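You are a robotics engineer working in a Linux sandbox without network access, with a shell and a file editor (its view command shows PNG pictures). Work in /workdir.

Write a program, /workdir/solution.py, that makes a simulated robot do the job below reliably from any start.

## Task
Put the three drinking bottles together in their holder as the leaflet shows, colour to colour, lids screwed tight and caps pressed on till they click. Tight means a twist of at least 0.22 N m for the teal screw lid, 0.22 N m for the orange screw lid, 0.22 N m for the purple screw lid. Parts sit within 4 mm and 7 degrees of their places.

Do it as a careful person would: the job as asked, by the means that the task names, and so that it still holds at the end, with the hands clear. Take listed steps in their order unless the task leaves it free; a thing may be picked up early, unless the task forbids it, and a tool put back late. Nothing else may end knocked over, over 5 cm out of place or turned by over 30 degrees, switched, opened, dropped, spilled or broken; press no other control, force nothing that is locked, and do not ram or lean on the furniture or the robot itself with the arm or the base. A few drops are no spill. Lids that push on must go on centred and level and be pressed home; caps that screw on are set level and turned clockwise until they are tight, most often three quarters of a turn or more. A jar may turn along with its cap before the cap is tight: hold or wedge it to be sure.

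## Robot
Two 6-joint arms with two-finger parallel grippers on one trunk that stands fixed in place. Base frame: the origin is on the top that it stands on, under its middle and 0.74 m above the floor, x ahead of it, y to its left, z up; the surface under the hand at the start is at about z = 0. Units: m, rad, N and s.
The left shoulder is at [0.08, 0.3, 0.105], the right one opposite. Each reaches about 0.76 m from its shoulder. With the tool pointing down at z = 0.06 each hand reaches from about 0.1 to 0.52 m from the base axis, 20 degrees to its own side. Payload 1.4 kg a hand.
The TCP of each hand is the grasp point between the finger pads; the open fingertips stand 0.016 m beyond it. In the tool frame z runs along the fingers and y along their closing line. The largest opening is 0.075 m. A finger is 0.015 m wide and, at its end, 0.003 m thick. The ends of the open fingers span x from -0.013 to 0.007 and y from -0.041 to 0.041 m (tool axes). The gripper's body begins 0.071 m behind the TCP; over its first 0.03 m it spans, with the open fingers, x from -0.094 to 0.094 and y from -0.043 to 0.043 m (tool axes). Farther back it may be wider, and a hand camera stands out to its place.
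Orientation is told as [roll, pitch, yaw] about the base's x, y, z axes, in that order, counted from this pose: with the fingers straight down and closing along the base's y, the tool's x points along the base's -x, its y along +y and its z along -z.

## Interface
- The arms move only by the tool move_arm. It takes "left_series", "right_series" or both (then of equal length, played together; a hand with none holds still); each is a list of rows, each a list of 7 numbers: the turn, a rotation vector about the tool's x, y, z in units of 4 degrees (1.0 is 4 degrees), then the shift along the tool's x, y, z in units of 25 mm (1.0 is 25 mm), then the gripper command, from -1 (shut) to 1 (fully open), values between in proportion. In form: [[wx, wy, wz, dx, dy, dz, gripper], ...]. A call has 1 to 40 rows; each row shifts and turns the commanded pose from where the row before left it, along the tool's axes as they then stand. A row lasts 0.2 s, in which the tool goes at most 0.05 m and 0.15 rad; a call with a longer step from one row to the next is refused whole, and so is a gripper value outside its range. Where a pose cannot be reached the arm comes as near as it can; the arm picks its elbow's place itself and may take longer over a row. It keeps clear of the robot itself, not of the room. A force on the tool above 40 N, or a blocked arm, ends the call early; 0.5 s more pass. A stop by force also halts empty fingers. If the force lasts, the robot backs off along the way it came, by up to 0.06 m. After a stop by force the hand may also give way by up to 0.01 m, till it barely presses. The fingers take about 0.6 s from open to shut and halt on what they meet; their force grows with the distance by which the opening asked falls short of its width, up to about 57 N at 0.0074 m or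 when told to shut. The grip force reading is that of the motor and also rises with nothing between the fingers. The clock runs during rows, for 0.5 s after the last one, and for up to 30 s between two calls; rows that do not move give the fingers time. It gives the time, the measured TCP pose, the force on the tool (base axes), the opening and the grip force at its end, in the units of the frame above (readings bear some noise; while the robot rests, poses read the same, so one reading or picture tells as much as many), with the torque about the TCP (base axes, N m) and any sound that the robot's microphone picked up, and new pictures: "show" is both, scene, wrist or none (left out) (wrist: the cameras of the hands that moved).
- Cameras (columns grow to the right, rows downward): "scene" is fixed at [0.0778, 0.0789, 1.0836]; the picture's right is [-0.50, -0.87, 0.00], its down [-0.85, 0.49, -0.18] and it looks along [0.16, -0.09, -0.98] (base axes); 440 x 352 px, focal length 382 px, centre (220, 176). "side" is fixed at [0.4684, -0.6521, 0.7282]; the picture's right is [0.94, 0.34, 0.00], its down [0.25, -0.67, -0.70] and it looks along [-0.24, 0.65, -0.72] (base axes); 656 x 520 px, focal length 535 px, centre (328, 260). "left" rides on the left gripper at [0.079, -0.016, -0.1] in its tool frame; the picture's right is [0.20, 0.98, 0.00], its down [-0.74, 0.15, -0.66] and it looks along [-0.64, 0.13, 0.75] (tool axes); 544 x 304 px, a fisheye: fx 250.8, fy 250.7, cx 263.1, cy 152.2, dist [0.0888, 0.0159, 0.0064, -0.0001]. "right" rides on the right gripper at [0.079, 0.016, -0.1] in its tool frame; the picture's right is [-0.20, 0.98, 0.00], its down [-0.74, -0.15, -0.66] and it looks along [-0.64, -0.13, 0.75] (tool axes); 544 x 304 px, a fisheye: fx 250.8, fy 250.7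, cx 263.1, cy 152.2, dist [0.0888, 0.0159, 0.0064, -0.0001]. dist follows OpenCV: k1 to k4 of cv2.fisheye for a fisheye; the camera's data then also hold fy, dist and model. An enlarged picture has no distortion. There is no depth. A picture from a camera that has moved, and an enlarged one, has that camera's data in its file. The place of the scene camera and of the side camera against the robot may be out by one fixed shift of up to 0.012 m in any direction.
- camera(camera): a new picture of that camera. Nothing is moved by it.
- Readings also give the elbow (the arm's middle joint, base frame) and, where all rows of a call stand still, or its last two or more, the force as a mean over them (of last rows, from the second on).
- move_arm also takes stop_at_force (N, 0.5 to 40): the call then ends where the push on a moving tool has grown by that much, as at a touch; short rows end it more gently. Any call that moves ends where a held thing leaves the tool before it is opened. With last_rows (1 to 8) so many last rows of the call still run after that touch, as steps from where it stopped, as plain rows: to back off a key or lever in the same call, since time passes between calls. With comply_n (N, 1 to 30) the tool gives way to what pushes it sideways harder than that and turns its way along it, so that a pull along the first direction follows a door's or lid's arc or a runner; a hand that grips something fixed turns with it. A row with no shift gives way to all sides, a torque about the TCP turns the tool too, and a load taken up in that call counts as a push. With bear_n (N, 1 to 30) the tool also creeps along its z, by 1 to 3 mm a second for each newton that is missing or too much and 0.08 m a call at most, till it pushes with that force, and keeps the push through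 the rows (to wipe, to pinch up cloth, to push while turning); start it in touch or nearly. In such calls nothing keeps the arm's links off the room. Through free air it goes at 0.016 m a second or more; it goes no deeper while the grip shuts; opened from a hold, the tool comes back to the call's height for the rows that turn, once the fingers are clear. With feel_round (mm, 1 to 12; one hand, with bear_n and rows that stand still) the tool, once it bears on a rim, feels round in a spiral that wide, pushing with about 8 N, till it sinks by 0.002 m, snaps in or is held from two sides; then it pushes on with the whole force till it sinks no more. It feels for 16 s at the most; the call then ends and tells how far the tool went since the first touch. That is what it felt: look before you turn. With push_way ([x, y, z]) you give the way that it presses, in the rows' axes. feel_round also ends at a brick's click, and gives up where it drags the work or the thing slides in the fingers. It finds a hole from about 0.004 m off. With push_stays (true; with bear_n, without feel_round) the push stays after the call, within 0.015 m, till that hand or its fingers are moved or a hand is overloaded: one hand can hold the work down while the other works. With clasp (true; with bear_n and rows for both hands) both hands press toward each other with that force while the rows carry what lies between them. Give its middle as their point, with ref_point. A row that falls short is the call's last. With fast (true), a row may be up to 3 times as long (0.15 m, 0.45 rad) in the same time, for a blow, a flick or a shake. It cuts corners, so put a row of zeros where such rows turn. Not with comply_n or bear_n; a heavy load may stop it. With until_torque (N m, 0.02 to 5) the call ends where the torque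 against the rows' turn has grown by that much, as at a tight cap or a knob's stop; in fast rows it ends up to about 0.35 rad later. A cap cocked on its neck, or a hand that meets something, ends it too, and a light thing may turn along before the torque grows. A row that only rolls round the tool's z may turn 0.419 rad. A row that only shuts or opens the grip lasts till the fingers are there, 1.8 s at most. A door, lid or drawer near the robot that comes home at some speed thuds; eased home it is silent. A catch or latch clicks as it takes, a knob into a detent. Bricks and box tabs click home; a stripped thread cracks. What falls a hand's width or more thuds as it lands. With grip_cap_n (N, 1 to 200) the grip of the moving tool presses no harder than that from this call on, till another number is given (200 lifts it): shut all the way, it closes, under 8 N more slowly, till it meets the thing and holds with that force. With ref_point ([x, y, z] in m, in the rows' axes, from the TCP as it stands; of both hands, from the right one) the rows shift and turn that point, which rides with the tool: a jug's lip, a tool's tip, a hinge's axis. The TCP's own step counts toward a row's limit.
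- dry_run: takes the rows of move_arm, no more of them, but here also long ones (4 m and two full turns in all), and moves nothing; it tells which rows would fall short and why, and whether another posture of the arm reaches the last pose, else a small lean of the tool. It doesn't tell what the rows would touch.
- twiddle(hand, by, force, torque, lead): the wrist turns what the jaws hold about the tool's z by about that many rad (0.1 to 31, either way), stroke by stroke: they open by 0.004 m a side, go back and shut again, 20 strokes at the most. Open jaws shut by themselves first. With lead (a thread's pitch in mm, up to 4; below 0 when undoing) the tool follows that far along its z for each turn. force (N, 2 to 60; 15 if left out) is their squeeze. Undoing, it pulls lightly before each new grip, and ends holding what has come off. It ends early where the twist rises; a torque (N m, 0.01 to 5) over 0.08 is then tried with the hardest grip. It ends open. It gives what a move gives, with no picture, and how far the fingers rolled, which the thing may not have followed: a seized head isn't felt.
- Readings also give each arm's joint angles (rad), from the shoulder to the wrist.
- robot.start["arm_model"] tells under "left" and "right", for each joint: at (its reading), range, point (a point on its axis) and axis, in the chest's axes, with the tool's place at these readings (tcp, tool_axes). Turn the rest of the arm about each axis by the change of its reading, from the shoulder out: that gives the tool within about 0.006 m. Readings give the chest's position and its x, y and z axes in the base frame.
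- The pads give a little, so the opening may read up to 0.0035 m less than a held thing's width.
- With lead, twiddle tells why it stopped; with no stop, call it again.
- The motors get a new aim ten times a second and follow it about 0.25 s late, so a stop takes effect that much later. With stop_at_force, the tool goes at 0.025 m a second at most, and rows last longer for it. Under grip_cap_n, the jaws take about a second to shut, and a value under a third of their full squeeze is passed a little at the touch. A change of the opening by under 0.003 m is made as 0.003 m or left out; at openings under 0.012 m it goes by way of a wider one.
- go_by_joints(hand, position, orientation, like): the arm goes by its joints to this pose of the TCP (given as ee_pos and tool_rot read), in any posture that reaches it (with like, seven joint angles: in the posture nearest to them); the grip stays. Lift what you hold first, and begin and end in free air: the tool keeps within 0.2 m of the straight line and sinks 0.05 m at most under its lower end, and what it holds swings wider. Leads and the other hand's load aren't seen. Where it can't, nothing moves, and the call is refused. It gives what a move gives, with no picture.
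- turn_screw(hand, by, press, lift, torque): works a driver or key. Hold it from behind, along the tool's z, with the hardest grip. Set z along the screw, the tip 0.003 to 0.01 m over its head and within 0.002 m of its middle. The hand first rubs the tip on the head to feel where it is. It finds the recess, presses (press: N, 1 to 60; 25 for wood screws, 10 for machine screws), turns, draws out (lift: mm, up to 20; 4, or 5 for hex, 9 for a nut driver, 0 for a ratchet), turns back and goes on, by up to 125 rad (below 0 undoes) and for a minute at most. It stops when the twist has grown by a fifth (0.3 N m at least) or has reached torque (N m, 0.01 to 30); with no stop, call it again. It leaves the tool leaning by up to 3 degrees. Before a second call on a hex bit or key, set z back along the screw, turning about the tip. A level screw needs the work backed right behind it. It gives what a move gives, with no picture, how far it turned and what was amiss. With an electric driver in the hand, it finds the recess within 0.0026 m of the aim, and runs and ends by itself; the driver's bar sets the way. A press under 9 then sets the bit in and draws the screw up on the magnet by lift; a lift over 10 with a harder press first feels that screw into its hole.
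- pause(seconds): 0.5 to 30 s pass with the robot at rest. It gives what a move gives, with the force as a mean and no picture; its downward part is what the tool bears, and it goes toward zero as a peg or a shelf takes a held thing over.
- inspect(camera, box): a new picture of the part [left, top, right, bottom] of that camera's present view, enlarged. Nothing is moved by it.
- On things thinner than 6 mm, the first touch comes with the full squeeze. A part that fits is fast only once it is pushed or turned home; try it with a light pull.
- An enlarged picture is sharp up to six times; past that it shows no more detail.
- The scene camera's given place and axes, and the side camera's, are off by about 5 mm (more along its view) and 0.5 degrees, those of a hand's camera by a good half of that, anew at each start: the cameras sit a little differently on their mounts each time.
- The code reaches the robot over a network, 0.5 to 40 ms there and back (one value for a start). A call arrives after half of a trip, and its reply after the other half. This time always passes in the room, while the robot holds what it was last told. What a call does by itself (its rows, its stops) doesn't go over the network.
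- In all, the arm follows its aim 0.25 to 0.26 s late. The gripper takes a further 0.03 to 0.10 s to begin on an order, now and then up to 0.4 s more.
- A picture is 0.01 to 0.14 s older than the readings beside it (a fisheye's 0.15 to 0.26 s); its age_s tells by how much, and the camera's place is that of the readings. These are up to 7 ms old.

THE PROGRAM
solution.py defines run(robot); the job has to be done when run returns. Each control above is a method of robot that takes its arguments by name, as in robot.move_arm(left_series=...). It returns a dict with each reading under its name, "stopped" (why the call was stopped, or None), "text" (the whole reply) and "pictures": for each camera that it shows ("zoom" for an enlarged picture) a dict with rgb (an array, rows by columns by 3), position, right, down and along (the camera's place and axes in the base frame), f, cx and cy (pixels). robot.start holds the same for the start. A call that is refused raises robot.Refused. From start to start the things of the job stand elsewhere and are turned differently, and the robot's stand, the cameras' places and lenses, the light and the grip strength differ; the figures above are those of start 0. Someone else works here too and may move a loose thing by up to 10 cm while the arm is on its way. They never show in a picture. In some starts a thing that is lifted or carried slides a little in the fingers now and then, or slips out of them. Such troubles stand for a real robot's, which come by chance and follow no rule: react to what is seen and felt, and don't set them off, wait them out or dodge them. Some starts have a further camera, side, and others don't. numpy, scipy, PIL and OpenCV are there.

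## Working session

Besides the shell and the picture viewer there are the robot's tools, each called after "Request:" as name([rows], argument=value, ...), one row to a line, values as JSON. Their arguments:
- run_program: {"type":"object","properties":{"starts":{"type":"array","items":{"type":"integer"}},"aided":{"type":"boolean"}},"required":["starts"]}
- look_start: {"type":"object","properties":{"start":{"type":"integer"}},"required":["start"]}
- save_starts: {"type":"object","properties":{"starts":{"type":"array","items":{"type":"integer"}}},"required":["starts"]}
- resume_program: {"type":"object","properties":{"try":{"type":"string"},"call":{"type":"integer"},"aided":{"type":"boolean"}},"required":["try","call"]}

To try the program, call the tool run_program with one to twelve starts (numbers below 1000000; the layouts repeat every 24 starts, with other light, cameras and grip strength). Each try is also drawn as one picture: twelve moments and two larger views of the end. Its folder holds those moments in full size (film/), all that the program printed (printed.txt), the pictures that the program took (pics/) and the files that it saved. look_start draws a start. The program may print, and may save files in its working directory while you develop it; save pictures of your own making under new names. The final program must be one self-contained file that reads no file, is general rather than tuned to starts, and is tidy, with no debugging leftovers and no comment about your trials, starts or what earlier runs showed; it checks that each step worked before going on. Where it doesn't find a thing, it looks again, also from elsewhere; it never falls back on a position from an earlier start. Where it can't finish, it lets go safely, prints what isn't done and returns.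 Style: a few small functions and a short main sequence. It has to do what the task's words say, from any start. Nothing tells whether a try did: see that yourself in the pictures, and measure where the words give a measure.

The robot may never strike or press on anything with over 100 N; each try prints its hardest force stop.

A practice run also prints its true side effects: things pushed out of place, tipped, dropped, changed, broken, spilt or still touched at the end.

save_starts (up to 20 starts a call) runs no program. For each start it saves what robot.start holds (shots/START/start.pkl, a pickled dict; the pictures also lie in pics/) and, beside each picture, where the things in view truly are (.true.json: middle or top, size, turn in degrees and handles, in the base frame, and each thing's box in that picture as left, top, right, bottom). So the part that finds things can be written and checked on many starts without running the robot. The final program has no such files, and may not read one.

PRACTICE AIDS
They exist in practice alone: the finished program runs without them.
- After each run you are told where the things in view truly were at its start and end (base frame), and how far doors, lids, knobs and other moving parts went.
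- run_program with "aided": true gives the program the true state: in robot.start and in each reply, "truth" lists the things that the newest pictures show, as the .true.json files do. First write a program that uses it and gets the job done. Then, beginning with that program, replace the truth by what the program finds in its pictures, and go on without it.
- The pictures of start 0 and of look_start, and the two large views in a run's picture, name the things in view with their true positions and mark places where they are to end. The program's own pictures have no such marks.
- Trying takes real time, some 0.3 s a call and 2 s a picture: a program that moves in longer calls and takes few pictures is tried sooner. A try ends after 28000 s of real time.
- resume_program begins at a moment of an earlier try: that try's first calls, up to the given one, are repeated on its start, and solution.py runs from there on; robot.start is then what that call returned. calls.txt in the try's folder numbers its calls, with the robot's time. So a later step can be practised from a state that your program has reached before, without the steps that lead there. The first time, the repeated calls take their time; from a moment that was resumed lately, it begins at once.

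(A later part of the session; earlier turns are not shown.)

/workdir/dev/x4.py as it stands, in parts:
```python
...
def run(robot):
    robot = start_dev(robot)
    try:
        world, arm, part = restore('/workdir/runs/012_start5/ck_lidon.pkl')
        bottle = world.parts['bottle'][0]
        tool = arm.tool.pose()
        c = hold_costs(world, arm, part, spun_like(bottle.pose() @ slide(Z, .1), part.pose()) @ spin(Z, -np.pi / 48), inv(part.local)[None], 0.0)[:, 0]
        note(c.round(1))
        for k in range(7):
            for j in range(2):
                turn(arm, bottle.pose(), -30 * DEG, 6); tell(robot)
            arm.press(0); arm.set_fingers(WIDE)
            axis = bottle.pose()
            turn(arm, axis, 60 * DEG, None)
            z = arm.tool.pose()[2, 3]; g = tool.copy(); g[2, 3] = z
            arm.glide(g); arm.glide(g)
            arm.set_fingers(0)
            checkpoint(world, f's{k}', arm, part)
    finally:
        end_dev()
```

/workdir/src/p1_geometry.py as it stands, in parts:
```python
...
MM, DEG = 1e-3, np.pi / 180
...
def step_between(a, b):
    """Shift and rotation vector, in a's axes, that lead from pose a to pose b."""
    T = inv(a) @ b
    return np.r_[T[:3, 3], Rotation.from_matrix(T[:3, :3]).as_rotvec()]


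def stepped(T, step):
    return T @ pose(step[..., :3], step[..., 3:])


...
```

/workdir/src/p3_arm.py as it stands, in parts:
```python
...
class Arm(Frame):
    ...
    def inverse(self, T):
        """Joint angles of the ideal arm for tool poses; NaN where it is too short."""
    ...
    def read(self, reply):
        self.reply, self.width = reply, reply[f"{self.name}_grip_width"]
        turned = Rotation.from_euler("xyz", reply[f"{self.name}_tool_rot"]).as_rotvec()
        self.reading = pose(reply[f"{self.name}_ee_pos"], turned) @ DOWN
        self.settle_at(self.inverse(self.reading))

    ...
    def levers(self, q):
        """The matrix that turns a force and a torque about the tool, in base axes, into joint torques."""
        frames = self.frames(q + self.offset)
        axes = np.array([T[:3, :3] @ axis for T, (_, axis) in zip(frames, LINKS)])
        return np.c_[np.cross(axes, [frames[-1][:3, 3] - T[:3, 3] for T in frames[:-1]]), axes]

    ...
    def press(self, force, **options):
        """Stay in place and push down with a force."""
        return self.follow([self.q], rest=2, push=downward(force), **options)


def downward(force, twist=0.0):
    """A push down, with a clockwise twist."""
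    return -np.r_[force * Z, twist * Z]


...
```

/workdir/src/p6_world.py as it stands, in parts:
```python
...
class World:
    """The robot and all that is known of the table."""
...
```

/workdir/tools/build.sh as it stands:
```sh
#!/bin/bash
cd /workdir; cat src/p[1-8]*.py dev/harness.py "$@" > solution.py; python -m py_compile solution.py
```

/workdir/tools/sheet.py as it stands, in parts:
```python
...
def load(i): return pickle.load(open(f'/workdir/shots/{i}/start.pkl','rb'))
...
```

Request:
resume_program(try="013_start5", call=246, aided=true)

```text
start 5: the program ran to its end; ended at 392 s after 90 calls; force stops 0; side effects: drink lid teal is still touched; picture: runs/014_start5/film.png
truly, at the start (base frame, m): teal drinking bottle middle [0.428, 0.298, 0.065], turned -90.0 degrees; white fruit basket middle [0.182, 0.268, 0.037], turned 53.0 degrees; white straw middle [0.46, -0.205, 0.083], turned -88.0 degrees; orange drinking bottle middle [0.48, 0.191, 0.065], turned 168.0 degrees; white fruit basket middle [0.306, 0.298, 0.045], turned -90.0 degrees; white straw middle [0.463, -0.281, 0.083], turned -88.0 degrees; purple drinking bottle middle [0.436, 0.393, 0.065], turned 171.0 degrees; white fruit basket middle [0.375, 0.198, 0.045], turned -106.0 degrees; white straw middle [0.465, -0.357, 0.083], turned -88.0 degrees; teal screw lid middle [0.378, -0.36, 0.026], turned -88.0 degrees; teal dust cap middle [0.288, -0.39, 0.026], turned -50.0 degrees; orange screw lid middle [0.373, -0.208, 0.026], turned -88.0 degrees; orange dust cap middle [0.225, -0.41, 0.022], turned 86.0 degrees; purple screw lid middle [0.376, -0.284, 0.026], turned -88.0 degrees; purple dust cap middle [0.296, -0.278, 0.026], turned 135.0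 degrees; grey bottle board middle [0.368, 0.298, 0.025], turned -90.0 degrees
truly, at the end (base frame, m): teal drinking bottle middle [0.349, 0.093, 0.065], turned -150.0 degrees; white fruit basket middle [0.182, 0.268, 0.037], turned 53.0 degrees; white straw middle [0.46, -0.205, 0.083], turned -88.0 degrees; orange drinking bottle middle [0.349, 0.007, 0.065], turned 141.0 degrees; white fruit basket middle [0.306, 0.298, 0.045], turned -90.0 degrees; white straw middle [0.463, -0.281, 0.083], turned -88.0 degrees; purple drinking bottle middle [0.436, 0.393, 0.065], turned 171.0 degrees; white straw middle [0.465, -0.357, 0.083], turned -88.0 degrees; teal screw lid middle [0.349, 0.094, 0.13], turned 71.0 degrees; teal dust cap middle [0.288, -0.39, 0.026], turned -50.0 degrees; orange screw lid middle [0.373, -0.208, 0.026], turned -88.0 degrees; orange dust cap middle [0.225, -0.41, 0.022], turned 86.0 degrees; purple screw lid middle [0.376, -0.284, 0.026], turned -88.0 degrees; purple dust cap middle [0.296, -0.278, 0.026], turned 135.0 degrees; wooden bottle holder middle [0.34, 0.008, 0.017], turned -90.0 degrees; grey bottle board middle [0.368, 0.298, 0.025], turned -90.0 degrees
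```

```bash
cd /workdir && cut -c1-230 runs/014_start5/notes.txt | grep -v -e slack -e "w 0.07" -e "right 1 err" | sed -e 's/push \[.*\]  *$//' -e 's/, (\[0.34, 0.008, 0.017\], -90.0, 0)//'
```

```text
[246] [0.2 0.2 0.3 0.3 0.5 inf inf inf inf inf inf inf inf inf inf inf inf inf inf inf inf inf inf inf inf inf inf inf inf inf inf inf inf inf inf inf inf inf 0.3 0.3 0.2 0.2 0.2 0.1 0.1 0.1 0.1 0.1]
[247]   move right 5 err [ 0.2 -0.6 -1.4] [0.4 0.3 0.4] F [0.9, 1.1, 5.8] T [-0.13, 0.1, 0.05] w 0.0561 
[248] [([0.35, 0.093, 0.065], -135.0, 0), ([0.349, 0.093, 0.134], -144.0, 0)]
[249]   move right 5 err [ 0.2 -0.6 -0.3] [ 0.6 -0.1  0.3] F [0.2, -0.5, 5.1] T [-0.04, 0.09, 0.1] w 0.0561 
[250] [([0.35, 0.093, 0.065], -135.0, 1), ([0.349, 0.092, 0.134], -174.0, 1)]
[256] checkpoint s0
[257]   move right 5 err [-1.1  0.2 -1.4] [-0.2 -0.1  0.5] F [-0.1, -0.1, 7.2] T [-0.1, 0.1, 0.02] w 0.0558 
[258] [([0.35, 0.094, 0.065], -136.0, 0), ([0.35, 0.094, 0.133], 157.0, 0)]
[259]   move right 5 err [-0.4  0.4 -0.4] [-0.  -0.   0.2] F [-0.8, -1.3, 4.6] T [0.11, 0.1, 0.04] w 0.0558 
[260] [([0.35, 0.094, 0.065], -136.0, 0), ([0.35, 0.094, 0.133], 127.0, 0)]
[266] checkpoint s1
[267]   move right 5 err [-0.7  0.1 -1.3] [0.2 0.3 0.1] F [1.1, 1.4, 6.3] T [-0.03, 0.09, 0.08] w 0.0558 
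[268] [([0.349, 0.093, 0.065], -137.0, 0), ([0.349, 0.093, 0.133], 96.0, 0)]
[269]   move right 5 err [ 0.4  0.1 -0.6] [0.  0.3 0.1] F [0.1, -2.0, 3.8] T [0.14, -0.03, 0.04] w 0.0558 
[270] [([0.35, 0.093, 0.065], -138.0, 0), ([0.35, 0.093, 0.133], 67.0, 0)]
[276] checkpoint s2
[277]   move right 5 err [-0.2  0.5 -1.5] [0.  0.5 0.4] F [-1.4, -4.2, 1.5] T [0.09, 0.03, 0.07] w 0.0558 
[278] [([0.349, 0.093, 0.065], -138.0, 0), ([0.349, 0.093, 0.132], 37.0, 0)]
[279]   move right 5 err [ 0.5 -0.3 -0.4] [0.2 0.1 0.4] F [-2.8, -4.7, 1.9] T [0.14, 0.0, 0.09] w 0.0558 
[280] [([0.35, 0.093, 0.065], -138.0, 0), ([0.349, 0.093, 0.132], 7.0, 0)]
[286] checkpoint s3
[287]   move right 5 err [-1.1  0.1 -1.8] [ 0.1 -0.2  0.6] F [-0.2, -0.1, 4.0] T [-0.12, -0.05, 0.03] w 0.0558 
[288] [([0.35, 0.094, 0.065], -141.0, 1), ([0.35, 0.093, 0.132], -22.0, 1)]
[289]   move right 5 err [-0.3 -0.   0.1] [ 0.  -0.1  0.4] F [2.4, 3.1, 8.3] T [-0.16, 0.09, 0.05] w 0.0558 
[290] [([0.35, 0.093, 0.065], -143.0, 1), ([0.349, 0.093, 0.132], -52.0, 1)]
[296] checkpoint s4
[297]   move right 5 err [-0.8  0.7 -1.7] [-0.2  0.3  0.3] F [-1.8, -1.8, 5.2] T [0.09, -0.06, 0.07] w 0.0558 
[298] [([0.35, 0.094, 0.065], -144.0, 0), ([0.35, 0.094, 0.131], -81.0, 0)]
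[299]   move right 5 err [-0.1  1.1  0.2] [-0.2  0.3  0.1] F [-0.4, -2.2, 4.4] T [0.18, -0.07, 0.0] w 0.0558 
[300] [([0.35, 0.095, 0.065], -145.0, 0), ([0.35, 0.095, 0.131], -111.0, 1)]
[306] checkpoint s5
[307]   move right 5 err [ 0.2  0.1 -1.1] [-0.1  0.2  0.8] F [3.8, 5.7, 6.4] T [-0.05, -0.08, 0.13] w 0.0558 
[308] [([0.35, 0.094, 0.065], -147.0, 0), ([0.35, 0.093, 0.131], -141.0, 0)]
[309]   move right 5 err [ 0.   0.9 -0.6] [-0.1  0.1  0.7] F [-0.6, -2.7, 4.2] T [0.11, -0.08, 0.06] w 0.0558 
[310] [([0.35, 0.094, 0.065], -147.0, 0), ([0.35, 0.094, 0.131], -170.0, 0)]
[316] checkpoint s6
[317]   move right 5 err [-0.8  0.5 -1.7] [0.  0.1 0.1] F [0.8, 0.2, 5.1] T [-0.01, -0.05, 0.12] w 0.0555 
[318] [([0.35, 0.093, 0.065], -147.0, 0), ([0.35, 0.093, 0.131], 160.0, 0)]
[319]   move right 5 err [-0.1 -0.5 -0.1] [ 0.2 -0.1 -0.1] F [0.3, -1.1, 4.3] T [-0.01, 0.08, 0.06] w 0.0555 
[320] [([0.35, 0.093, 0.065], -148.0, 0), ([0.349, 0.093, 0.13], 130.0, 0)]
[326] checkpoint s7
[327]   move right 5 err [-1.1  1.1 -1.8] [-0.3 -0.   0.8] F [-3.3, -4.6, 3.2] T [0.04, -0.01, 0.11] w 0.0555 
[328] [([0.35, 0.094, 0.065], -150.0, 0), ([0.35, 0.094, 0.13], 101.0, 0)]
[329]   move right 5 err [ 0.6 -0.1 -0. ] [0.1 0.2 0.6] F [-0.5, -2.4, 5.7] T [0.02, -0.05, 0.02] w 0.0555 
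[330] [([0.35, 0.094, 0.065], -150.0, 0), ([0.35, 0.094, 0.13], 71.0, 0)]
[336] checkpoint s8
```

```bash
cd /workdir && sed -e "s#012_start5/ck_lidon#014_start5/ck_s8#" -e "s/range(7)/range(9)/" dev/x4.py > dev/x5.py && tools/build.sh dev/x5.py
```

```text
(no output)
```

Request:
resume_program(try="014_start5", call=336, aided=true)

```text
start 5: the program ran to its end; ended at 497 s after 90 calls; force stops 0; side effects: drink lid teal is still touched; picture: runs/015_start5/film.png
truly, at the start (base frame, m): teal drinking bottle middle [0.428, 0.298, 0.065], turned -90.0 degrees; white fruit basket middle [0.182, 0.268, 0.037], turned 53.0 degrees; white straw middle [0.46, -0.205, 0.083], turned -88.0 degrees; orange drinking bottle middle [0.48, 0.191, 0.065], turned 168.0 degrees; white fruit basket middle [0.306, 0.298, 0.045], turned -90.0 degrees; white straw middle [0.463, -0.281, 0.083], turned -88.0 degrees; purple drinking bottle middle [0.436, 0.393, 0.065], turned 171.0 degrees; white fruit basket middle [0.375, 0.198, 0.045], turned -106.0 degrees; white straw middle [0.465, -0.357, 0.083], turned -88.0 degrees; teal screw lid middle [0.378, -0.36, 0.026], turned -88.0 degrees; teal dust cap middle [0.288, -0.39, 0.026], turned -50.0 degrees; orange screw lid middle [0.373, -0.208, 0.026], turned -88.0 degrees; orange dust cap middle [0.225, -0.41, 0.022], turned 86.0 degrees; purple screw lid middle [0.376, -0.284, 0.026], turned -88.0 degrees; purple dust cap middle [0.296, -0.278, 0.026], turned 135.0 degrees; grey bottle board middle [0.368, 0.298, 0.025], turned -90.0 degrees
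truly, at the end (base frame, m): teal drinking bottle middle [0.35, 0.093, 0.065], turned -159.0 degrees; white fruit basket middle [0.182, 0.268, 0.037], turned 53.0 degrees; white straw middle [0.46, -0.205, 0.083], turned -88.0 degrees; orange drinking bottle middle [0.349, 0.007, 0.065], turned 141.0 degrees; white fruit basket middle [0.306, 0.298, 0.045], turned -90.0 degrees; white straw middle [0.463, -0.281, 0.083], turned -88.0 degrees; purple drinking bottle middle [0.436, 0.393, 0.065], turned 171.0 degrees; white straw middle [0.465, -0.357, 0.083], turned -88.0 degrees; teal screw lid middle [0.35, 0.093, 0.129], turned -99.0 degrees; teal dust cap middle [0.288, -0.39, 0.026], turned -50.0 degrees; orange screw lid middle [0.373, -0.208, 0.026], turned -88.0 degrees; orange dust cap middle [0.225, -0.41, 0.022], turned 86.0 degrees; purple screw lid middle [0.376, -0.284, 0.026], turned -88.0 degrees; purple dust cap middle [0.296, -0.278, 0.026], turned 135.0 degrees; wooden bottle holder middle [0.34, 0.008, 0.017], turned -90.0 degrees; grey bottle board middle [0.368, 0.298, 0.025], turned -90.0 degrees
```

```bash
cd /workdir && cut -c1-280 runs/015_start5/notes.txt | grep -v -e slack -e "w 0.07" -e "right 1 err" -e inf | sed -e 's/push \[[^]]*\]//' -e 's/, (\[0.34, 0.008, 0.017\], -90.0, 0)//' -e 's/move right 5//'
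```

```text
[337]    err [ 0.2  0.3 -1.6] [0.1 0.3 0. ] F [2.6, 3.7, 5.5] T [0.13, 0.01, 0.04] w 0.0555   
[338] [([0.35, 0.093, 0.065], -151.0, 0), ([0.35, 0.093, 0.13], 41.0, 0)]
[339]    err [ 0.   0.4 -0.3] [ 0.2  0.3 -0.2] F [1.3, 1.9, 6.1] T [0.05, -0.02, 0.08] w 0.0555   
[340] [([0.35, 0.093, 0.065], -151.0, 0), ([0.35, 0.093, 0.129], 11.0, 0)]
[346] checkpoint s0
[347]    err [ 0.2 -0.2 -1.2] [ 0.  -0.1  0.8] F [-0.9, -1.3, 5.4] T [-0.04, 0.02, 0.03] w 0.0555   
[348] [([0.35, 0.093, 0.065], -153.0, 0), ([0.35, 0.093, 0.129], -18.0, 0)]
[349]    err [-0.2 -0.3 -0.4] [ 0.4 -0.2  0.7] F [-0.7, -0.6, 4.6] T [-0.02, 0.1, 0.04] w 0.0555   
[350] [([0.35, 0.093, 0.065], -153.0, 1), ([0.349, 0.092, 0.129], -47.0, 1)]
[356] checkpoint s1
[357]    err [-0.6  0.6 -1.6] [-0.2  0.2  0.2] F [0.0, -1.1, 5.5] T [0.08, 0.04, 0.09] w 0.0552   
[358] [([0.35, 0.093, 0.065], -154.0, 0), ([0.35, 0.093, 0.129], -77.0, 0)]
[359]    err [-1.2  0.5  0.3] [-0.  -0.2  0.2] F [3.8, 5.0, 8.4] T [0.06, 0.2, 0.23] w 0.0549   
[360] [([0.349, 0.094, 0.065], -169.0, 0), ([0.349, 0.094, 0.129], -107.0, 0)]
[366] checkpoint s2
[367]    err [-0.4  1.1 -1.1] [-0.1  0.1  1. ] F [0.5, 0.4, 6.5] T [0.1, 0.06, 0.12] w 0.0552   
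[368] [([0.35, 0.094, 0.065], 163.0, 0), ([0.35, 0.094, 0.128], -136.0, 0)]
[369]    err [-0.   1.2 -0.1] [0.3 0.  0.6] F [-0.1, -0.5, 4.9] T [0.02, -0.05, 0.08] w 0.0552   
[370] [([0.35, 0.094, 0.065], 134.0, 0), ([0.35, 0.094, 0.128], -165.0, 0)]
[376] checkpoint s3
[377]    err [-0.1 -0.4 -1.2] [0.2 0.1 0.7] F [-0.3, 0.7, 5.3] T [-0.09, 0.1, 0.08] w 0.0549   
[378] [([0.351, 0.093, 0.065], 104.0, 0), ([0.35, 0.093, 0.129], 166.0, 0)]
[379]    err [-0.1  0.6 -0.2] [ 0.1 -0.1  0.9] F [0.4, -2.2, 5.5] T [0.01, 0.16, 0.13] w 0.0549   
[380] [([0.35, 0.093, 0.065], 76.0, 0), ([0.35, 0.093, 0.129], 136.0, 0)]
[386] checkpoint s4
[387]    err [-0.8  0.4 -1.3] [-0.2  0.   0.4] F [0.2, -0.1, 6.2] T [-0.05, 0.09, 0.13] w 0.0546   
[388] [([0.35, 0.093, 0.065], 46.0, 0), ([0.35, 0.093, 0.129], 106.0, 0)]
[389]    err [-0.4  1.5  0.1] [-0.1  0.4  0.7] F [-0.6, -2.8, 5.2] T [0.15, -0.08, 0.12] w 0.0546   
[390] [([0.349, 0.094, 0.065], 16.0, 0), ([0.35, 0.095, 0.129], 77.0, 0)]
[396] checkpoint s5
[397]    err [-0.4 -0.2 -1.1] [-0.1 -0.2  0.8] F [1.9, 1.4, 5.5] T [0.0, 0.05, 0.12] w 0.0546   
[398] [([0.35, 0.093, 0.065], -13.0, 0), ([0.35, 0.093, 0.129], 48.0, 0)]
[399]    err [-0.2 -0.   0.1] [ 0.4 -0.1  0.9] F [1.6, 1.2, 5.1] T [0.03, 0.07, 0.16] w 0.0546   
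[400] [([0.35, 0.093, 0.065], -42.0, 0), ([0.349, 0.093, 0.129], 18.0, 1)]
[406] checkpoint s6
[407]    err [-1.4  1.  -1.5] [-0.3 -0.   1.2] F [0.8, -0.2, 5.3] T [0.05, -0.1, 0.16] w 0.0542   
[408] [([0.35, 0.095, 0.065], -70.0, 0), ([0.35, 0.095, 0.129], -10.0, 0)]
[409]    err [-0.7  0.7  0. ] [-0.1  0.1  0.7] F [-0.4, -2.1, 5.5] T [0.14, -0.08, 0.16] w 0.0542   
[410] [([0.35, 0.095, 0.065], -99.0, 0), ([0.35, 0.095, 0.129], -39.0, 0)]
[416] checkpoint s7
[417]    err [ 0.1  0.5 -1.1] [ 0.  -0.1  0.7] F [1.5, 1.6, 6.4] T [0.01, 0.04, 0.14] w 0.0546   
[418] [([0.351, 0.094, 0.065], -128.0, 0), ([0.351, 0.094, 0.129], -68.0, 0)]
[419]    err [-0.6  0.3  0. ] [0.1 0.1 0.3] F [0.6, -1.4, 3.1] T [0.1, 0.03, 0.13] w 0.0546   
[420] [([0.35, 0.093, 0.065], -158.0, 0), ([0.35, 0.093, 0.129], -98.0, 0)]
[426] checkpoint s8
```

```bash
cd /workdir && sed -e "s#012_start5/ck_lidon#014_start5/ck_s8#" -e "s/range(7)/range(5)/" -e "s/range(2)/range(4)/" -e "s/-30 \* DEG, 6)/-15 * DEG, 26, rest=2)/" -e "s/arm.press(0); arm.set/arm.press(0); tell(robot); arm.set/" dev/x4.py > dev/x5.py && python - <<'E'
p='/workdir/dev/x5.py';s=open(p).read()
s=s.replace("            for j in range(4):","            arm.press(26)\n            for j in range(4):")
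open(p,'w').write(s)
E
tools/build.sh dev/x5.py
```

```text
(no output)
```

Request:
resume_program(try="014_start5", call=336, aided=true)

```text
start 5: the program ran to its end; ended at 498 s after 80 calls; force stops 0; side effects: drink bottle teal is still touched; drink bottle orange is still touched; picture: runs/016_start5/film.png
truly, at the start (base frame, m): teal drinking bottle middle [0.428, 0.298, 0.065], turned -90.0 degrees; white fruit basket middle [0.182, 0.268, 0.037], turned 53.0 degrees; white straw middle [0.46, -0.205, 0.083], turned -88.0 degrees; orange drinking bottle middle [0.48, 0.191, 0.065], turned 168.0 degrees; white fruit basket middle [0.306, 0.298, 0.045], turned -90.0 degrees; white straw middle [0.463, -0.281, 0.083], turned -88.0 degrees; purple drinking bottle middle [0.436, 0.393, 0.065], turned 171.0 degrees; white fruit basket middle [0.375, 0.198, 0.045], turned -106.0 degrees; white straw middle [0.465, -0.357, 0.083], turned -88.0 degrees; teal screw lid middle [0.378, -0.36, 0.026], turned -88.0 degrees; teal dust cap middle [0.288, -0.39, 0.026], turned -50.0 degrees; orange screw lid middle [0.373, -0.208, 0.026], turned -88.0 degrees; orange dust cap middle [0.225, -0.41, 0.022], turned 86.0 degrees; purple screw lid middle [0.376, -0.284, 0.026], turned -88.0 degrees; purple dust cap middle [0.296, -0.278, 0.026], turned 135.0 degrees; grey bottle board middle [0.368, 0.298, 0.025], turned -90.0 degrees
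truly, at the end (base frame, m): teal drinking bottle middle [0.362, 0.091, 0.067], turned 64.0 degrees; white fruit basket middle [0.182, 0.268, 0.037], turned 53.0 degrees; white straw middle [0.46, -0.205, 0.083], turned -88.0 degrees; orange drinking bottle middle [0.412, 0.013, 0.068], turned 175.0 degrees; white fruit basket middle [0.306, 0.298, 0.045], turned -90.0 degrees; white straw middle [0.463, -0.281, 0.083], turned -88.0 degrees; purple drinking bottle middle [0.436, 0.393, 0.065], turned 171.0 degrees; white straw middle [0.465, -0.357, 0.083], turned -88.0 degrees; teal screw lid middle [0.36, 0.096, 0.131], turned -111.0 degrees; teal dust cap middle [0.288, -0.39, 0.026], turned -50.0 degrees; orange screw lid middle [0.373, -0.208, 0.026], turned -88.0 degrees; orange dust cap middle [0.225, -0.41, 0.022], turned 86.0 degrees; purple screw lid middle [0.376, -0.284, 0.026], turned -88.0 degrees; purple dust cap middle [0.296, -0.278, 0.026], turned 135.0 degrees; wooden bottle holder middle [0.4, 0.009, 0.017], turned -59.0 degrees; grey bottle board middle [0.368, 0.298, 0.025], turned -90.0 degrees
```

```bash
cd /workdir && cut -c1-280 runs/016_start5/notes.txt | grep -v -e slack -e "w 0.07" -e inf | sed -e 's/push \[[^]]*\]//' -e 's/, (\[0.34, 0.008, 0.017\], -90.0, 0)//' -e 's/move right//' | tr -d '()' | awk '{ if ($0 ~ /err/) printf "\n%s", $0; else printf " %s", $0}' | tr -s ' '
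```

```text
[337] 1 err [ -2.9 -4.8 -12.5] [-2.4 1.4 -0.6] F [-0.8, -0.5, 22.1] T [0.41, -0.15, 0.05] w 0.0555 
[338] 3 err [ 3.8 5.5 11.9] [ 2.1 -1.5 0.6] F [-0.9, -1.4, 1.4] T [-0.02, -0.01, -0.03] w 0.0555 stopped in row 5 right hand: the arm was blocked; the commanded pose is now the measured one ['stops so far: 1', 'stopped in row 5 rig [339] [[0.351, 0.094, 0.065], -150.0, 0, [0.351, 0.094, 0.13], 56.0, 0]
[340] 3 err [ 0.1 -0. 0. ] [ 0.4 -0.4 0.5] F [-0.2, -0.4, 1.1] T [0.04, -0.05, -0.03] w 0.0555 stopped in row 9 right hand: the arm was blocked; the commanded pose is now the measured one ['stops so far: 2', 'stopped in row 9 righ [341] [[0.351, 0.094, 0.065], -150.0, 0, [0.351, 0.094, 0.13], 42.0, 0]
[342] 3 err [-0. 0.4 -0.2] [ 0.2 -0.2 0.5] F [-0.4, -0.1, 2.8] T [0.04, 0.03, -0.06] w 0.0555 stopped in row 9 right hand: the arm was blocked; the commanded pose is now the measured one ['stops so far: 3', 'stopped in row 9 right [343] [[0.351, 0.094, 0.065], -151.0, 0, [0.351, 0.094, 0.129], 28.0, 0]
[344] 3 err [ -5.2 -3.2 -12.2] [-1.9 1.5 1.4] F [-0.3, -1.2, 24.5] T [0.2, -0.03, 0.06] w 0.0555 ['stops so far: 3'] [345] [[0.351, 0.094, 0.065], -151.0, 0, [0.351, 0.094, 0.129], 13.0, 0]
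[346] 1 err [ 3. 3.1 12. ] [ 1.7 -1.6 -0.7] F [-0.8, -3.6, 3.9] T [0.03, 0.17, -0.02] w 0.0555 ['stops so far: 3'] [347] [[0.351, 0.094, 0.065], -151.0, 0, [0.35, 0.095, 0.129], 13.0, 0] [352] checkpoint s0
[353] 1 err [ -3.5 -5.3 -12.5] [-2.2 1.4 -0.1] F [0.1, 0.9, 21.9] T [0.16, 0.25, 0.12] w 0.057 ['stops so far: 3']
[354] 3 err [ 3.6 6.7 12.5] [ 2.7 -2. 2.5] F [-1.0, -1.3, 0.8] T [0.14, -0.07, 0.03] w 0.057 stopped in row 5 right hand: the arm was blocked; the commanded pose is now the measured one ['stops so far: 4', 'stopped in row 5 right [355] [[0.35, 0.095, 0.065], -164.0, 1, [0.35, 0.096, 0.13], 0.0, 1]
[356] 3 err [ 0.1 0.1 -0.2] [ 0.5 -0.3 1.9] F [-0.4, -1.2, 1.0] T [0.13, -0.06, -0.04] w 0.057 stopped in row 9 right hand: the arm was blocked; the commanded pose is now the measured one ['stops so far: 5', 'stopped in row 9 right [357] [[0.351, 0.095, 0.065], -177.0, 1, [0.351, 0.095, 0.13], -13.0, 1]
[358] 3 err [-0.2 -0.1 -0.4] [ 0.3 -0.4 1.9] F [0.9, 0.4, 1.5] T [0.07, -0.06, -0.04] w 0.057 stopped in row 9 right hand: the arm was blocked; the commanded pose is now the measured one ['stops so far: 6', 'stopped in row 9 right h [359] [[0.351, 0.095, 0.065], 170.0, 0, [0.351, 0.095, 0.13], -26.0, 0]
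[360] 3 err [-0.7 0.6 0.3] [ 0.2 -0.1 1.8] F [-1.3, -0.8, 0.9] T [0.01, -0.07, -0.04] w 0.057 stopped in row 9 right hand: the arm was blocked; the commanded pose is now the measured one ['stops so far: 7', 'stopped in row 9 right [361] [[0.351, 0.095, 0.065], 157.0, 0, [0.351, 0.095, 0.129], -39.0, 0]
[362] 1 err [-0.2 0.1 -0.1] [ 0. -0. -0.] F [-0.3, -2.5, 1.0] T [0.09, -0.07, -0.01] w 0.057 ['stops so far: 7'] [363] [[0.351, 0.095, 0.065], 157.0, 0, [0.351, 0.095, 0.129], -39.0, 0] [368] checkpoint s1
[369] 1 err [-0.1 0.2 -0.8] [-0.1 -0.6 0.2] F [-0.4, 0.6, 1.8] T [-0.04, 0.02, -0.02] w 0.057 stopped in row 6 right hand: the arm was blocked; the commanded pose is now the measured one ['stops so far: 8', 'stopped in row 6 right 
[370] 3 err [-0. 0.7 -0.1] [ 0.3 -0.1 2.3] F [0.3, -1.3, 1.4] T [-0.01, 0.02, 0.01] w 0.057 stopped in row 8 right hand: the arm was blocked; the commanded pose is now the measured one ['stops so far: 9', 'stopped in row 8 right h [371] [[0.351, 0.095, 0.065], 146.0, 0, [0.351, 0.094, 0.129], -51.0, 0]
[372] 3 err [-0.4 0.8 0. ] [ 0.3 -0.2 2.3] F [0.0, -0.7, 2.5] T [0.04, 0.04, -0.08] w 0.057 stopped in row 9 right hand: the arm was blocked; the commanded pose is now the measured one ['stops so far: 10', 'stopped in row 9 right [373] [[0.351, 0.094, 0.065], 133.0, 0, [0.351, 0.094, 0.129], -63.0, 0]
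[374] 3 err [ 0.3 0.4 -0.1] [-0.3 -0.6 2.5] F [0.2, 0.0, 2.4] T [-0.16, 0.05, -0.03] w 0.057 stopped in row 9 right hand: the arm was blocked hand on something outside; the commanded pose is now the measured one ['stops so far: 11 [375] [[0.351, 0.094, 0.065], 121.0, 0, [0.351, 0.095, 0.13], -75.0, 0]
[376] 3 err [-0.6 0.6 -0.4] [0.2 0.3 1.8] F [-0.2, -1.4, 1.5] T [-0.03, -0.03, -0.02] w 0.057 stopped in row 8 right hand: the arm was blocked; the commanded pose is now the measured one ['stops so far: 12', 'stopped in row 8 right [377] [[0.351, 0.095, 0.065], 108.0, 0, [0.351, 0.095, 0.129], -88.0, 0]
[378] 1 err [-0.3 0.1 0. ] [-0.1 0.1 -0.2] F [-1.0, -1.8, 1.2] T [0.06, 0.05, 0.04] w 0.057 ['stops so far: 12'] [379] [[0.351, 0.095, 0.065], 108.0, 0, [0.351, 0.095, 0.129], -88.0, 0] [384] checkpoint s2
[385] 1 err [ 1.2 -0.6 -0.7] [-0.4 -1.3 0.2] F [1.5, 0.9, 3.7] T [0.03, 0.15, -0.07] w 0.0558 stopped in row 6 right hand: the arm was blocked; the commanded pose is now the measured one ['stops so far: 13', 'stopped in row 6 right 
[386] 3 err [ 1. 0.9 -0.3] [1.2 0.3 1.9] F [-0.4, -0.1, 3.5] T [0.01, 0.07, -0.04] w 0.0558 stopped in row 9 right hand: the arm was blocked; the commanded pose is now the measured one ['stops so far: 14', 'stopped in row 9 right h [387] [[0.358, 0.09, 0.067], 129.0, 4, [0.356, 0.094, 0.131], -75.0, 4, [0.383, 0.004, 0.017], -68.0, 0]
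[388] 3 err [ 2.5 2.1 -0.5] [1.2 0.2 1.6] F [0.1, -1.2, 3.0] T [0.02, 0.09, -0.09] w 0.0558 stopped in row 9 right hand: the arm was blocked; the commanded pose is now the measured one ['stops so far: 15', 'stopped in row 9 right ha [389] [[0.359, 0.09, 0.066], 115.0, 3, [0.359, 0.093, 0.13], -89.0, 3, [0.383, 0.004, 0.017], -68.0, 0]
[390] 3 err [ 1.5 1.4 -0.6] [ 1.1 -0. 1.6] F [-0.3, -2.8, 2.6] T [0.1, 0.04, 0.02] w 0.0558 stopped in row 9 right hand: the arm was blocked; the commanded pose is now the measured one ['stops so far: 16', 'stopped in row 9 right [391] [[0.36, 0.089, 0.066], 102.0, 2, [0.36, 0.091, 0.13], -102.0, 2, [0.383, 0.004, 0.017], -68.0, 0]
[392] 3 err [ 1.7 2. -0.3] [ 0.7 -0.1 1.6] F [-0.4, -1.5, 1.8] T [0.02, -0.01, -0.05] w 0.0558 stopped in row 9 right hand: the arm was blocked; the commanded pose is now the measured one ['stops so far: 17', 'stopped in row 9 rig [393] [[0.36, 0.089, 0.065], 89.0, 1, [0.36, 0.09, 0.13], -116.0, 1, [0.383, 0.004, 0.017], -68.0, 0]
[394] 1 err [-0.3 0.1 0. ] [-0. 0. 0.] F [-0.4, -1.3, 1.6] T [0.1, -0.04, 0.03] w 0.0558 ['stops so far: 17'] [395] [[0.36, 0.089, 0.065], 89.0, 1, [0.36, 0.09, 0.13], -116.0, 1, [0.383, 0.004, 0.017], -68.0, 0] [400] checkpoint s3
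[401] 1 err [ 2. -0.8 -1. ] [ 0.6 0.3 -0.2] F [-0.9, -2.0, 2.0] T [0.11, 0.05, 0.01] w 0.0573 stopped in row 6 right hand: the arm was blocked; the commanded pose is now the measured one ['stops so far: 18', 'stopped in row 6 right
[402] 3 err [-0.3 2.8 0.4] [-0.4 -2.9 6.6] F [0.4, -1.4, 3.1] T [-0.18, 0.06, 0.06] w 0.057 stopped in row 8 right hand: the arm was blocked hand on something outside; the commanded pose is now the measured one ['stops so far: 19 [403] [[0.357, 0.09, 0.067], 90.0, 4, [0.354, 0.092, 0.131], -87.0, 4, [0.382, 0.004, 0.017], -68.0, 0]
[404] 3 err [ 1.9 1.4 -0.9] [1.4 0.6 0.3] F [-1.6, -3.1, 2.5] T [0.08, -0.01, 0.01] w 0.0567 stopped in row 9 right hand: the arm was blocked hand on something outside; the commanded pose is now the measured one ['stops so far: 20' [405] [[0.358, 0.089, 0.066], 76.0, 2, [0.357, 0.091, 0.13], -103.0, 2, [0.382, 0.004, 0.017], -68.0, 0]
[406] 3 err [ 2.5 1.4 -0.8] [1.3 0.2 0.9] F [-1.3, -1.7, 1.3] T [-0.01, 0.07, -0.04] w 0.0567 stopped in row 9 right hand: the arm was blocked; the commanded pose is now the measured one ['stops so far: 21', 'stopped in row 9 right [407] [[0.359, 0.089, 0.065], 63.0, 1, [0.359, 0.089, 0.13], -118.0, 1, [0.382, 0.004, 0.017], -68.0, 0]
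[408] 3 err [ 2.4 1.6 -0.4] [ 0.8 -0.4 1.5] F [0.6, -0.1, 1.8] T [-0.07, 0.06, -0.05] w 0.0564 stopped in row 9 right hand: the arm was blocked; the commanded pose is now the measured one ['stops so far: 22', 'stopped in row 9 righ [409] [[0.36, 0.088, 0.065], 51.0, 1, [0.359, 0.088, 0.13], -131.0, 1, [0.383, 0.004, 0.017], -68.0, 0]
[410] 1 err [-0.3 0.2 0. ] [0. 0.1 0.1] F [-0.6, -1.2, 0.5] T [0.04, 0.0, 0.01] w 0.0564 ['stops so far: 22'] [411] [[0.36, 0.088, 0.065], 51.0, 1, [0.359, 0.088, 0.13], -131.0, 1, [0.383, 0.004, 0.017], -68.0, 0] [416] checkpoint s4
```

```bash
cd /workdir && export OMP_NUM_THREADS=1 && cat > dev/t_block.py <<'E'
import sys,pickle,time,glob;sys.path[:0]=['/workdir/dev','/workdir/tools']
import numpy as np
np.set_printoptions(precision=2,suppress=True,linewidth=200)
exec(''.join(open(f).read() for f in sorted(glob.glob('/workdir/src/p[1-6]*.py'))))
L=pickle.load(open(f'/workdir/runs/016_start5/log.pkl','rb'))
class R: start=pickle.load(open(f'/workdir/runs/010_start5/log.pkl','rb'))[0][2]
w=World(R);a=w.arms[1]
a.read(L[0][2]);cmd=a.reading.copy();q0=a.q;c0=L[0][2]['clock']
for i,(n,k,r,_) in enumerate(L[:40]):
    if n=='move_arm':
        for row in k['right_series']: cmd=stepped(cmd,np.r_[np.array(row[3:6])*.025,np.array(row[:3])*4*DEG])
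        qp=a.q;a.read(r);e=step_between(a.reading,cmd)
        print(336+i,len(k['right_series']),'dt %.1f'%(r['clock']-c0),'off mm %.0f deg %.1f'%(norm(e[:3])*1000,norm(e[3:])/DEG),'dq',(a.inverse(cmd)-a.q)/DEG,'moved',(a.q-qp)/DEG,'tau',a.levers(a.q)@downward(r['right_wrist_force'][2]),(r['stopped'] or '')[:20])
        if r['stopped']: cmd=a.reading.copy()
    c0=r.get('clock',c0)
print(L[2][2]['text'])
E
python dev/t_block.py | grep -v "off mm [0-9] "
```

```text
337 6 dt 1.8 off mm 140 deg 28.7 dq [-0.24  7.69  6.61 14.26  3.91 -0.33] moved [ 0.15  1.21 -0.03  1.5   0.85  0.35] tau [ 0.   10.28  7.76  2.18  0.61  0.01] 
338 5 dt 2.0 off mm 167 deg 34.1 dq [-0.    9.41  7.28 17.3   2.72  0.4 ] moved [ 2.32 -3.19  3.63 -6.27  9.72 14.08] tau [0.   0.66 0.52 0.17 0.02 0.  ] stopped in row 5 (ri
340 9 dt 2.9 off mm 163 deg 34.4 dq [ 0.07  9.37  5.95 19.07  0.    0.25] moved [ 2.54 -1.11  1.89 -2.02 11.1  13.02] tau [ 0.    0.52  0.41  0.14 -0.01  0.  ] stopped in row 9 (ri
342 9 dt 2.8 off mm 159 deg 33.4 dq [ 0.04  9.06  6.38 17.9  -2.61  0.31] moved [ 2.59  1.15 -1.88  2.43 11.09 13.12] tau [ 0.    1.32  1.03  0.33 -0.06  0.  ] stopped in row 9 (ri
344 8 dt 2.2 off mm 135 deg 28.6 dq [-0.11  8.22  5.52 14.75 -4.61  0.84] moved [ 2.45  4.08 -4.86  7.6   9.55 13.6 ] tau [ 0.   11.33  8.45  2.26 -0.98  0.05] 
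346 6 dt 1.8 off mm 13 deg 2.4 dq [-0.13  0.71  0.72  0.62 -0.88 -0.45] moved [ 0.13 -0.71 -0.72 -0.62  0.88  0.45] tau [ 0.    1.82  1.37  0.39 -0.16  0.  ] 
349 10 dt 2.6 off mm 12 deg 2.3 dq [-0.25 -0.8  -0.35 -1.22 -0.27  0.33] moved [-10.11  -0.61   3.03  -2.52 -41.95 -57.98] tau [0.   0.87 0.66 0.18 0.05 0.  ] 
350 3 dt 1.1 off mm 19 deg 3.2 dq [-0.25 -1.33 -0.51 -1.45 -0.16  0.66] moved [-0.02 -0.45  3.44 -6.6  -0.26  3.34] tau [0.   0.23 0.18 0.05 0.01 0.  ] 
351 2 dt 1.0 off mm 18 deg 3.5 dq [-0.22 -1.6   0.1  -2.05 -0.04  0.51] moved [-0.04 -0.31 -0.71  0.36 -0.02  0.46] tau [ 0.   -0.24 -0.18 -0.05 -0.01 -0.  ] 
352 1 dt 1.4 off mm 18 deg 3.0 dq [-0.16 -1.01 -0.77 -1.33  0.01  0.41] moved [-0.06 -0.59  0.87 -0.72 -0.05  0.11] tau [ 0.   -0.23 -0.18 -0.05 -0.01 -0.  ] 
353 6 dt 1.7 off mm 126 deg 25.7 dq [-0.17  6.59  5.57 13.04  4.24  0.4 ] moved [ 0.05  1.12  0.17  1.35  0.38 -0.08] tau [ 0.   10.15  7.67  2.17  0.63  0.  ] 
354 5 dt 2.1 off mm 155 deg 31.9 dq [ 0.18  8.6   5.68 16.98  4.19  2.34] moved [ 2.15 -3.44  4.23 -7.29  8.44 12.42] tau [0.   0.38 0.3  0.1  0.01 0.  ] stopped in row 5 (ri
356 9 dt 2.9 off mm 171 deg 35.1 dq [ 0.37  9.25  6.12 19.66  1.62  1.51] moved [ 2.36 -1.21  2.14 -2.53 10.18 11.67] tau [ 0.    0.47  0.38  0.13 -0.    0.  ] stopped in row 9 (ri
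358 9 dt 2.8 off mm 168 deg 34.7 dq [ 0.27  9.48  5.64 19.76 -1.05  1.56] moved [ 2.53  0.23 -0.23  0.55 10.57 11.61] tau [ 0.    0.7   0.56  0.19 -0.03  0.  ] stopped in row 9 (ri
360 9 dt 2.9 off mm 160 deg 32.8 dq [ 0.17  9.37  5.85 17.8  -3.63  1.47] moved [ 2.45  2.1  -3.65  4.73 10.1  12.41] tau [ 0.    0.42  0.33  0.1  -0.03  0.  ] stopped in row 9 (ri
365 10 dt 2.6 off mm 15 deg 2.9 dq [-0.27 -0.9  -0.31 -1.76 -0.53  0.36] moved [-10.49   3.05  -3.03   5.58 -44.37 -56.63] tau [ 0.   -1.1  -0.82 -0.22 -0.09  0.  ] 
366 4 dt 1.3 off mm 18 deg 3.2 dq [-0.06 -1.11 -0.67 -1.49  0.58  0.36] moved [ 0.86 -1.33  4.01 -7.68  4.25  8.34] tau [0.   0.14 0.11 0.03 0.01 0.  ] 
367 2 dt 0.9 off mm 18 deg 3.2 dq [-0.17 -1.24 -0.45 -1.56  0.17  0.31] moved [ 0.32 -0.14 -0.54  0.35  1.44  0.04] tau [0.   0.05 0.04 0.01 0.   0.  ] 
368 1 dt 1.5 off mm 18 deg 3.4 dq [-0.19 -1.21 -0.2  -2.06  0.35  0.41] moved [ 0.02 -0.03 -0.24  0.49 -0.18 -0.1 ] tau [ 0.   -0.38 -0.29 -0.09 -0.02 -0.  ] 
369 6 dt 2.2 off mm 140 deg 28.6 dq [-0.32  8.1   4.86 15.12  4.39  0.55] moved [ 0.17 -0.15  0.46 -0.51  0.37 -0.33] tau [0.   0.85 0.64 0.2  0.05 0.  ] stopped in row 6 (ri
370 8 dt 2.7 off mm 167 deg 33.7 dq [ 0.4   8.72  6.81 17.65  3.83  1.97] moved [ 2.07 -2.14  3.75 -4.79  9.01 12.06] tau [0.   0.66 0.51 0.17 0.02 0.  ] stopped in row 8 (ri
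372 9 dt 2.8 off mm 170 deg 34.2 dq [ 0.31  9.05  6.37 18.73  1.47  1.87] moved [ 2.37 -0.88  1.53 -1.93  9.76 11.57] tau [ 0.    1.18  0.93  0.31 -0.01  0.  ] stopped in row 9 (ri
374 9 dt 2.9 off mm 167 deg 33.4 dq [ 0.19  9.15  6.08 18.56 -1.28  2.53] moved [ 2.49  0.62 -0.97  1.17 10.27 10.94] tau [ 0.    1.13  0.88  0.29 -0.05  0.01] stopped in row 9 (ri
clock: 395.4
left_ee_pos: [0.2191, 0.2992, 0.2611]
left_tool_rot: [-0.003, -0.644, -0.002]
left_wrist_force: [0.6, -1.1, 0.7]
left_mean force: [-0.08, -0.42, -0.13]
left_torque: [0.04, -0.01, -0.01]
left_grip_width: 0.0698
left_finger_force: 0.1
left_joint angles: [0.002, -0.654, 0.0, 1.751, 1.401, 1.567, 0.0]
left_elbow: [-0.0811, 0.3, 0.314]
right_ee_pos: [0.3544, 0.0946, 0.1329]
right_tool_rot: [-0.021, -0.701, 1.152]
right_wrist_force: [-0.9, -1.4, 1.4]
right_mean force: [0.3, -0.12, 25.02]
right_torque: [-0.02, -0.01, -0.03]
right_grip_width: 0.0555
right_finger_force: 59.6
right_joint angles: [0.899, 0.391, 0.0, 1.435, 0.628, 1.429, -0.194]
right_elbow: [0.1349, -0.2059, 0.3489]
right joints allow a turn about the tool's z of: [2.269, -1.92]
chest position: [-0.0001, -0.0001, 0.1048]
chest axes: [[1.0, 0.0, 0.0], [0.0, 1.0, 0.0], [0.0, 0.0, 1.0]]
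stops so far: 1
stopped in row 5 (right hand): the arm was blocked; the commanded pose is now the measured one
```

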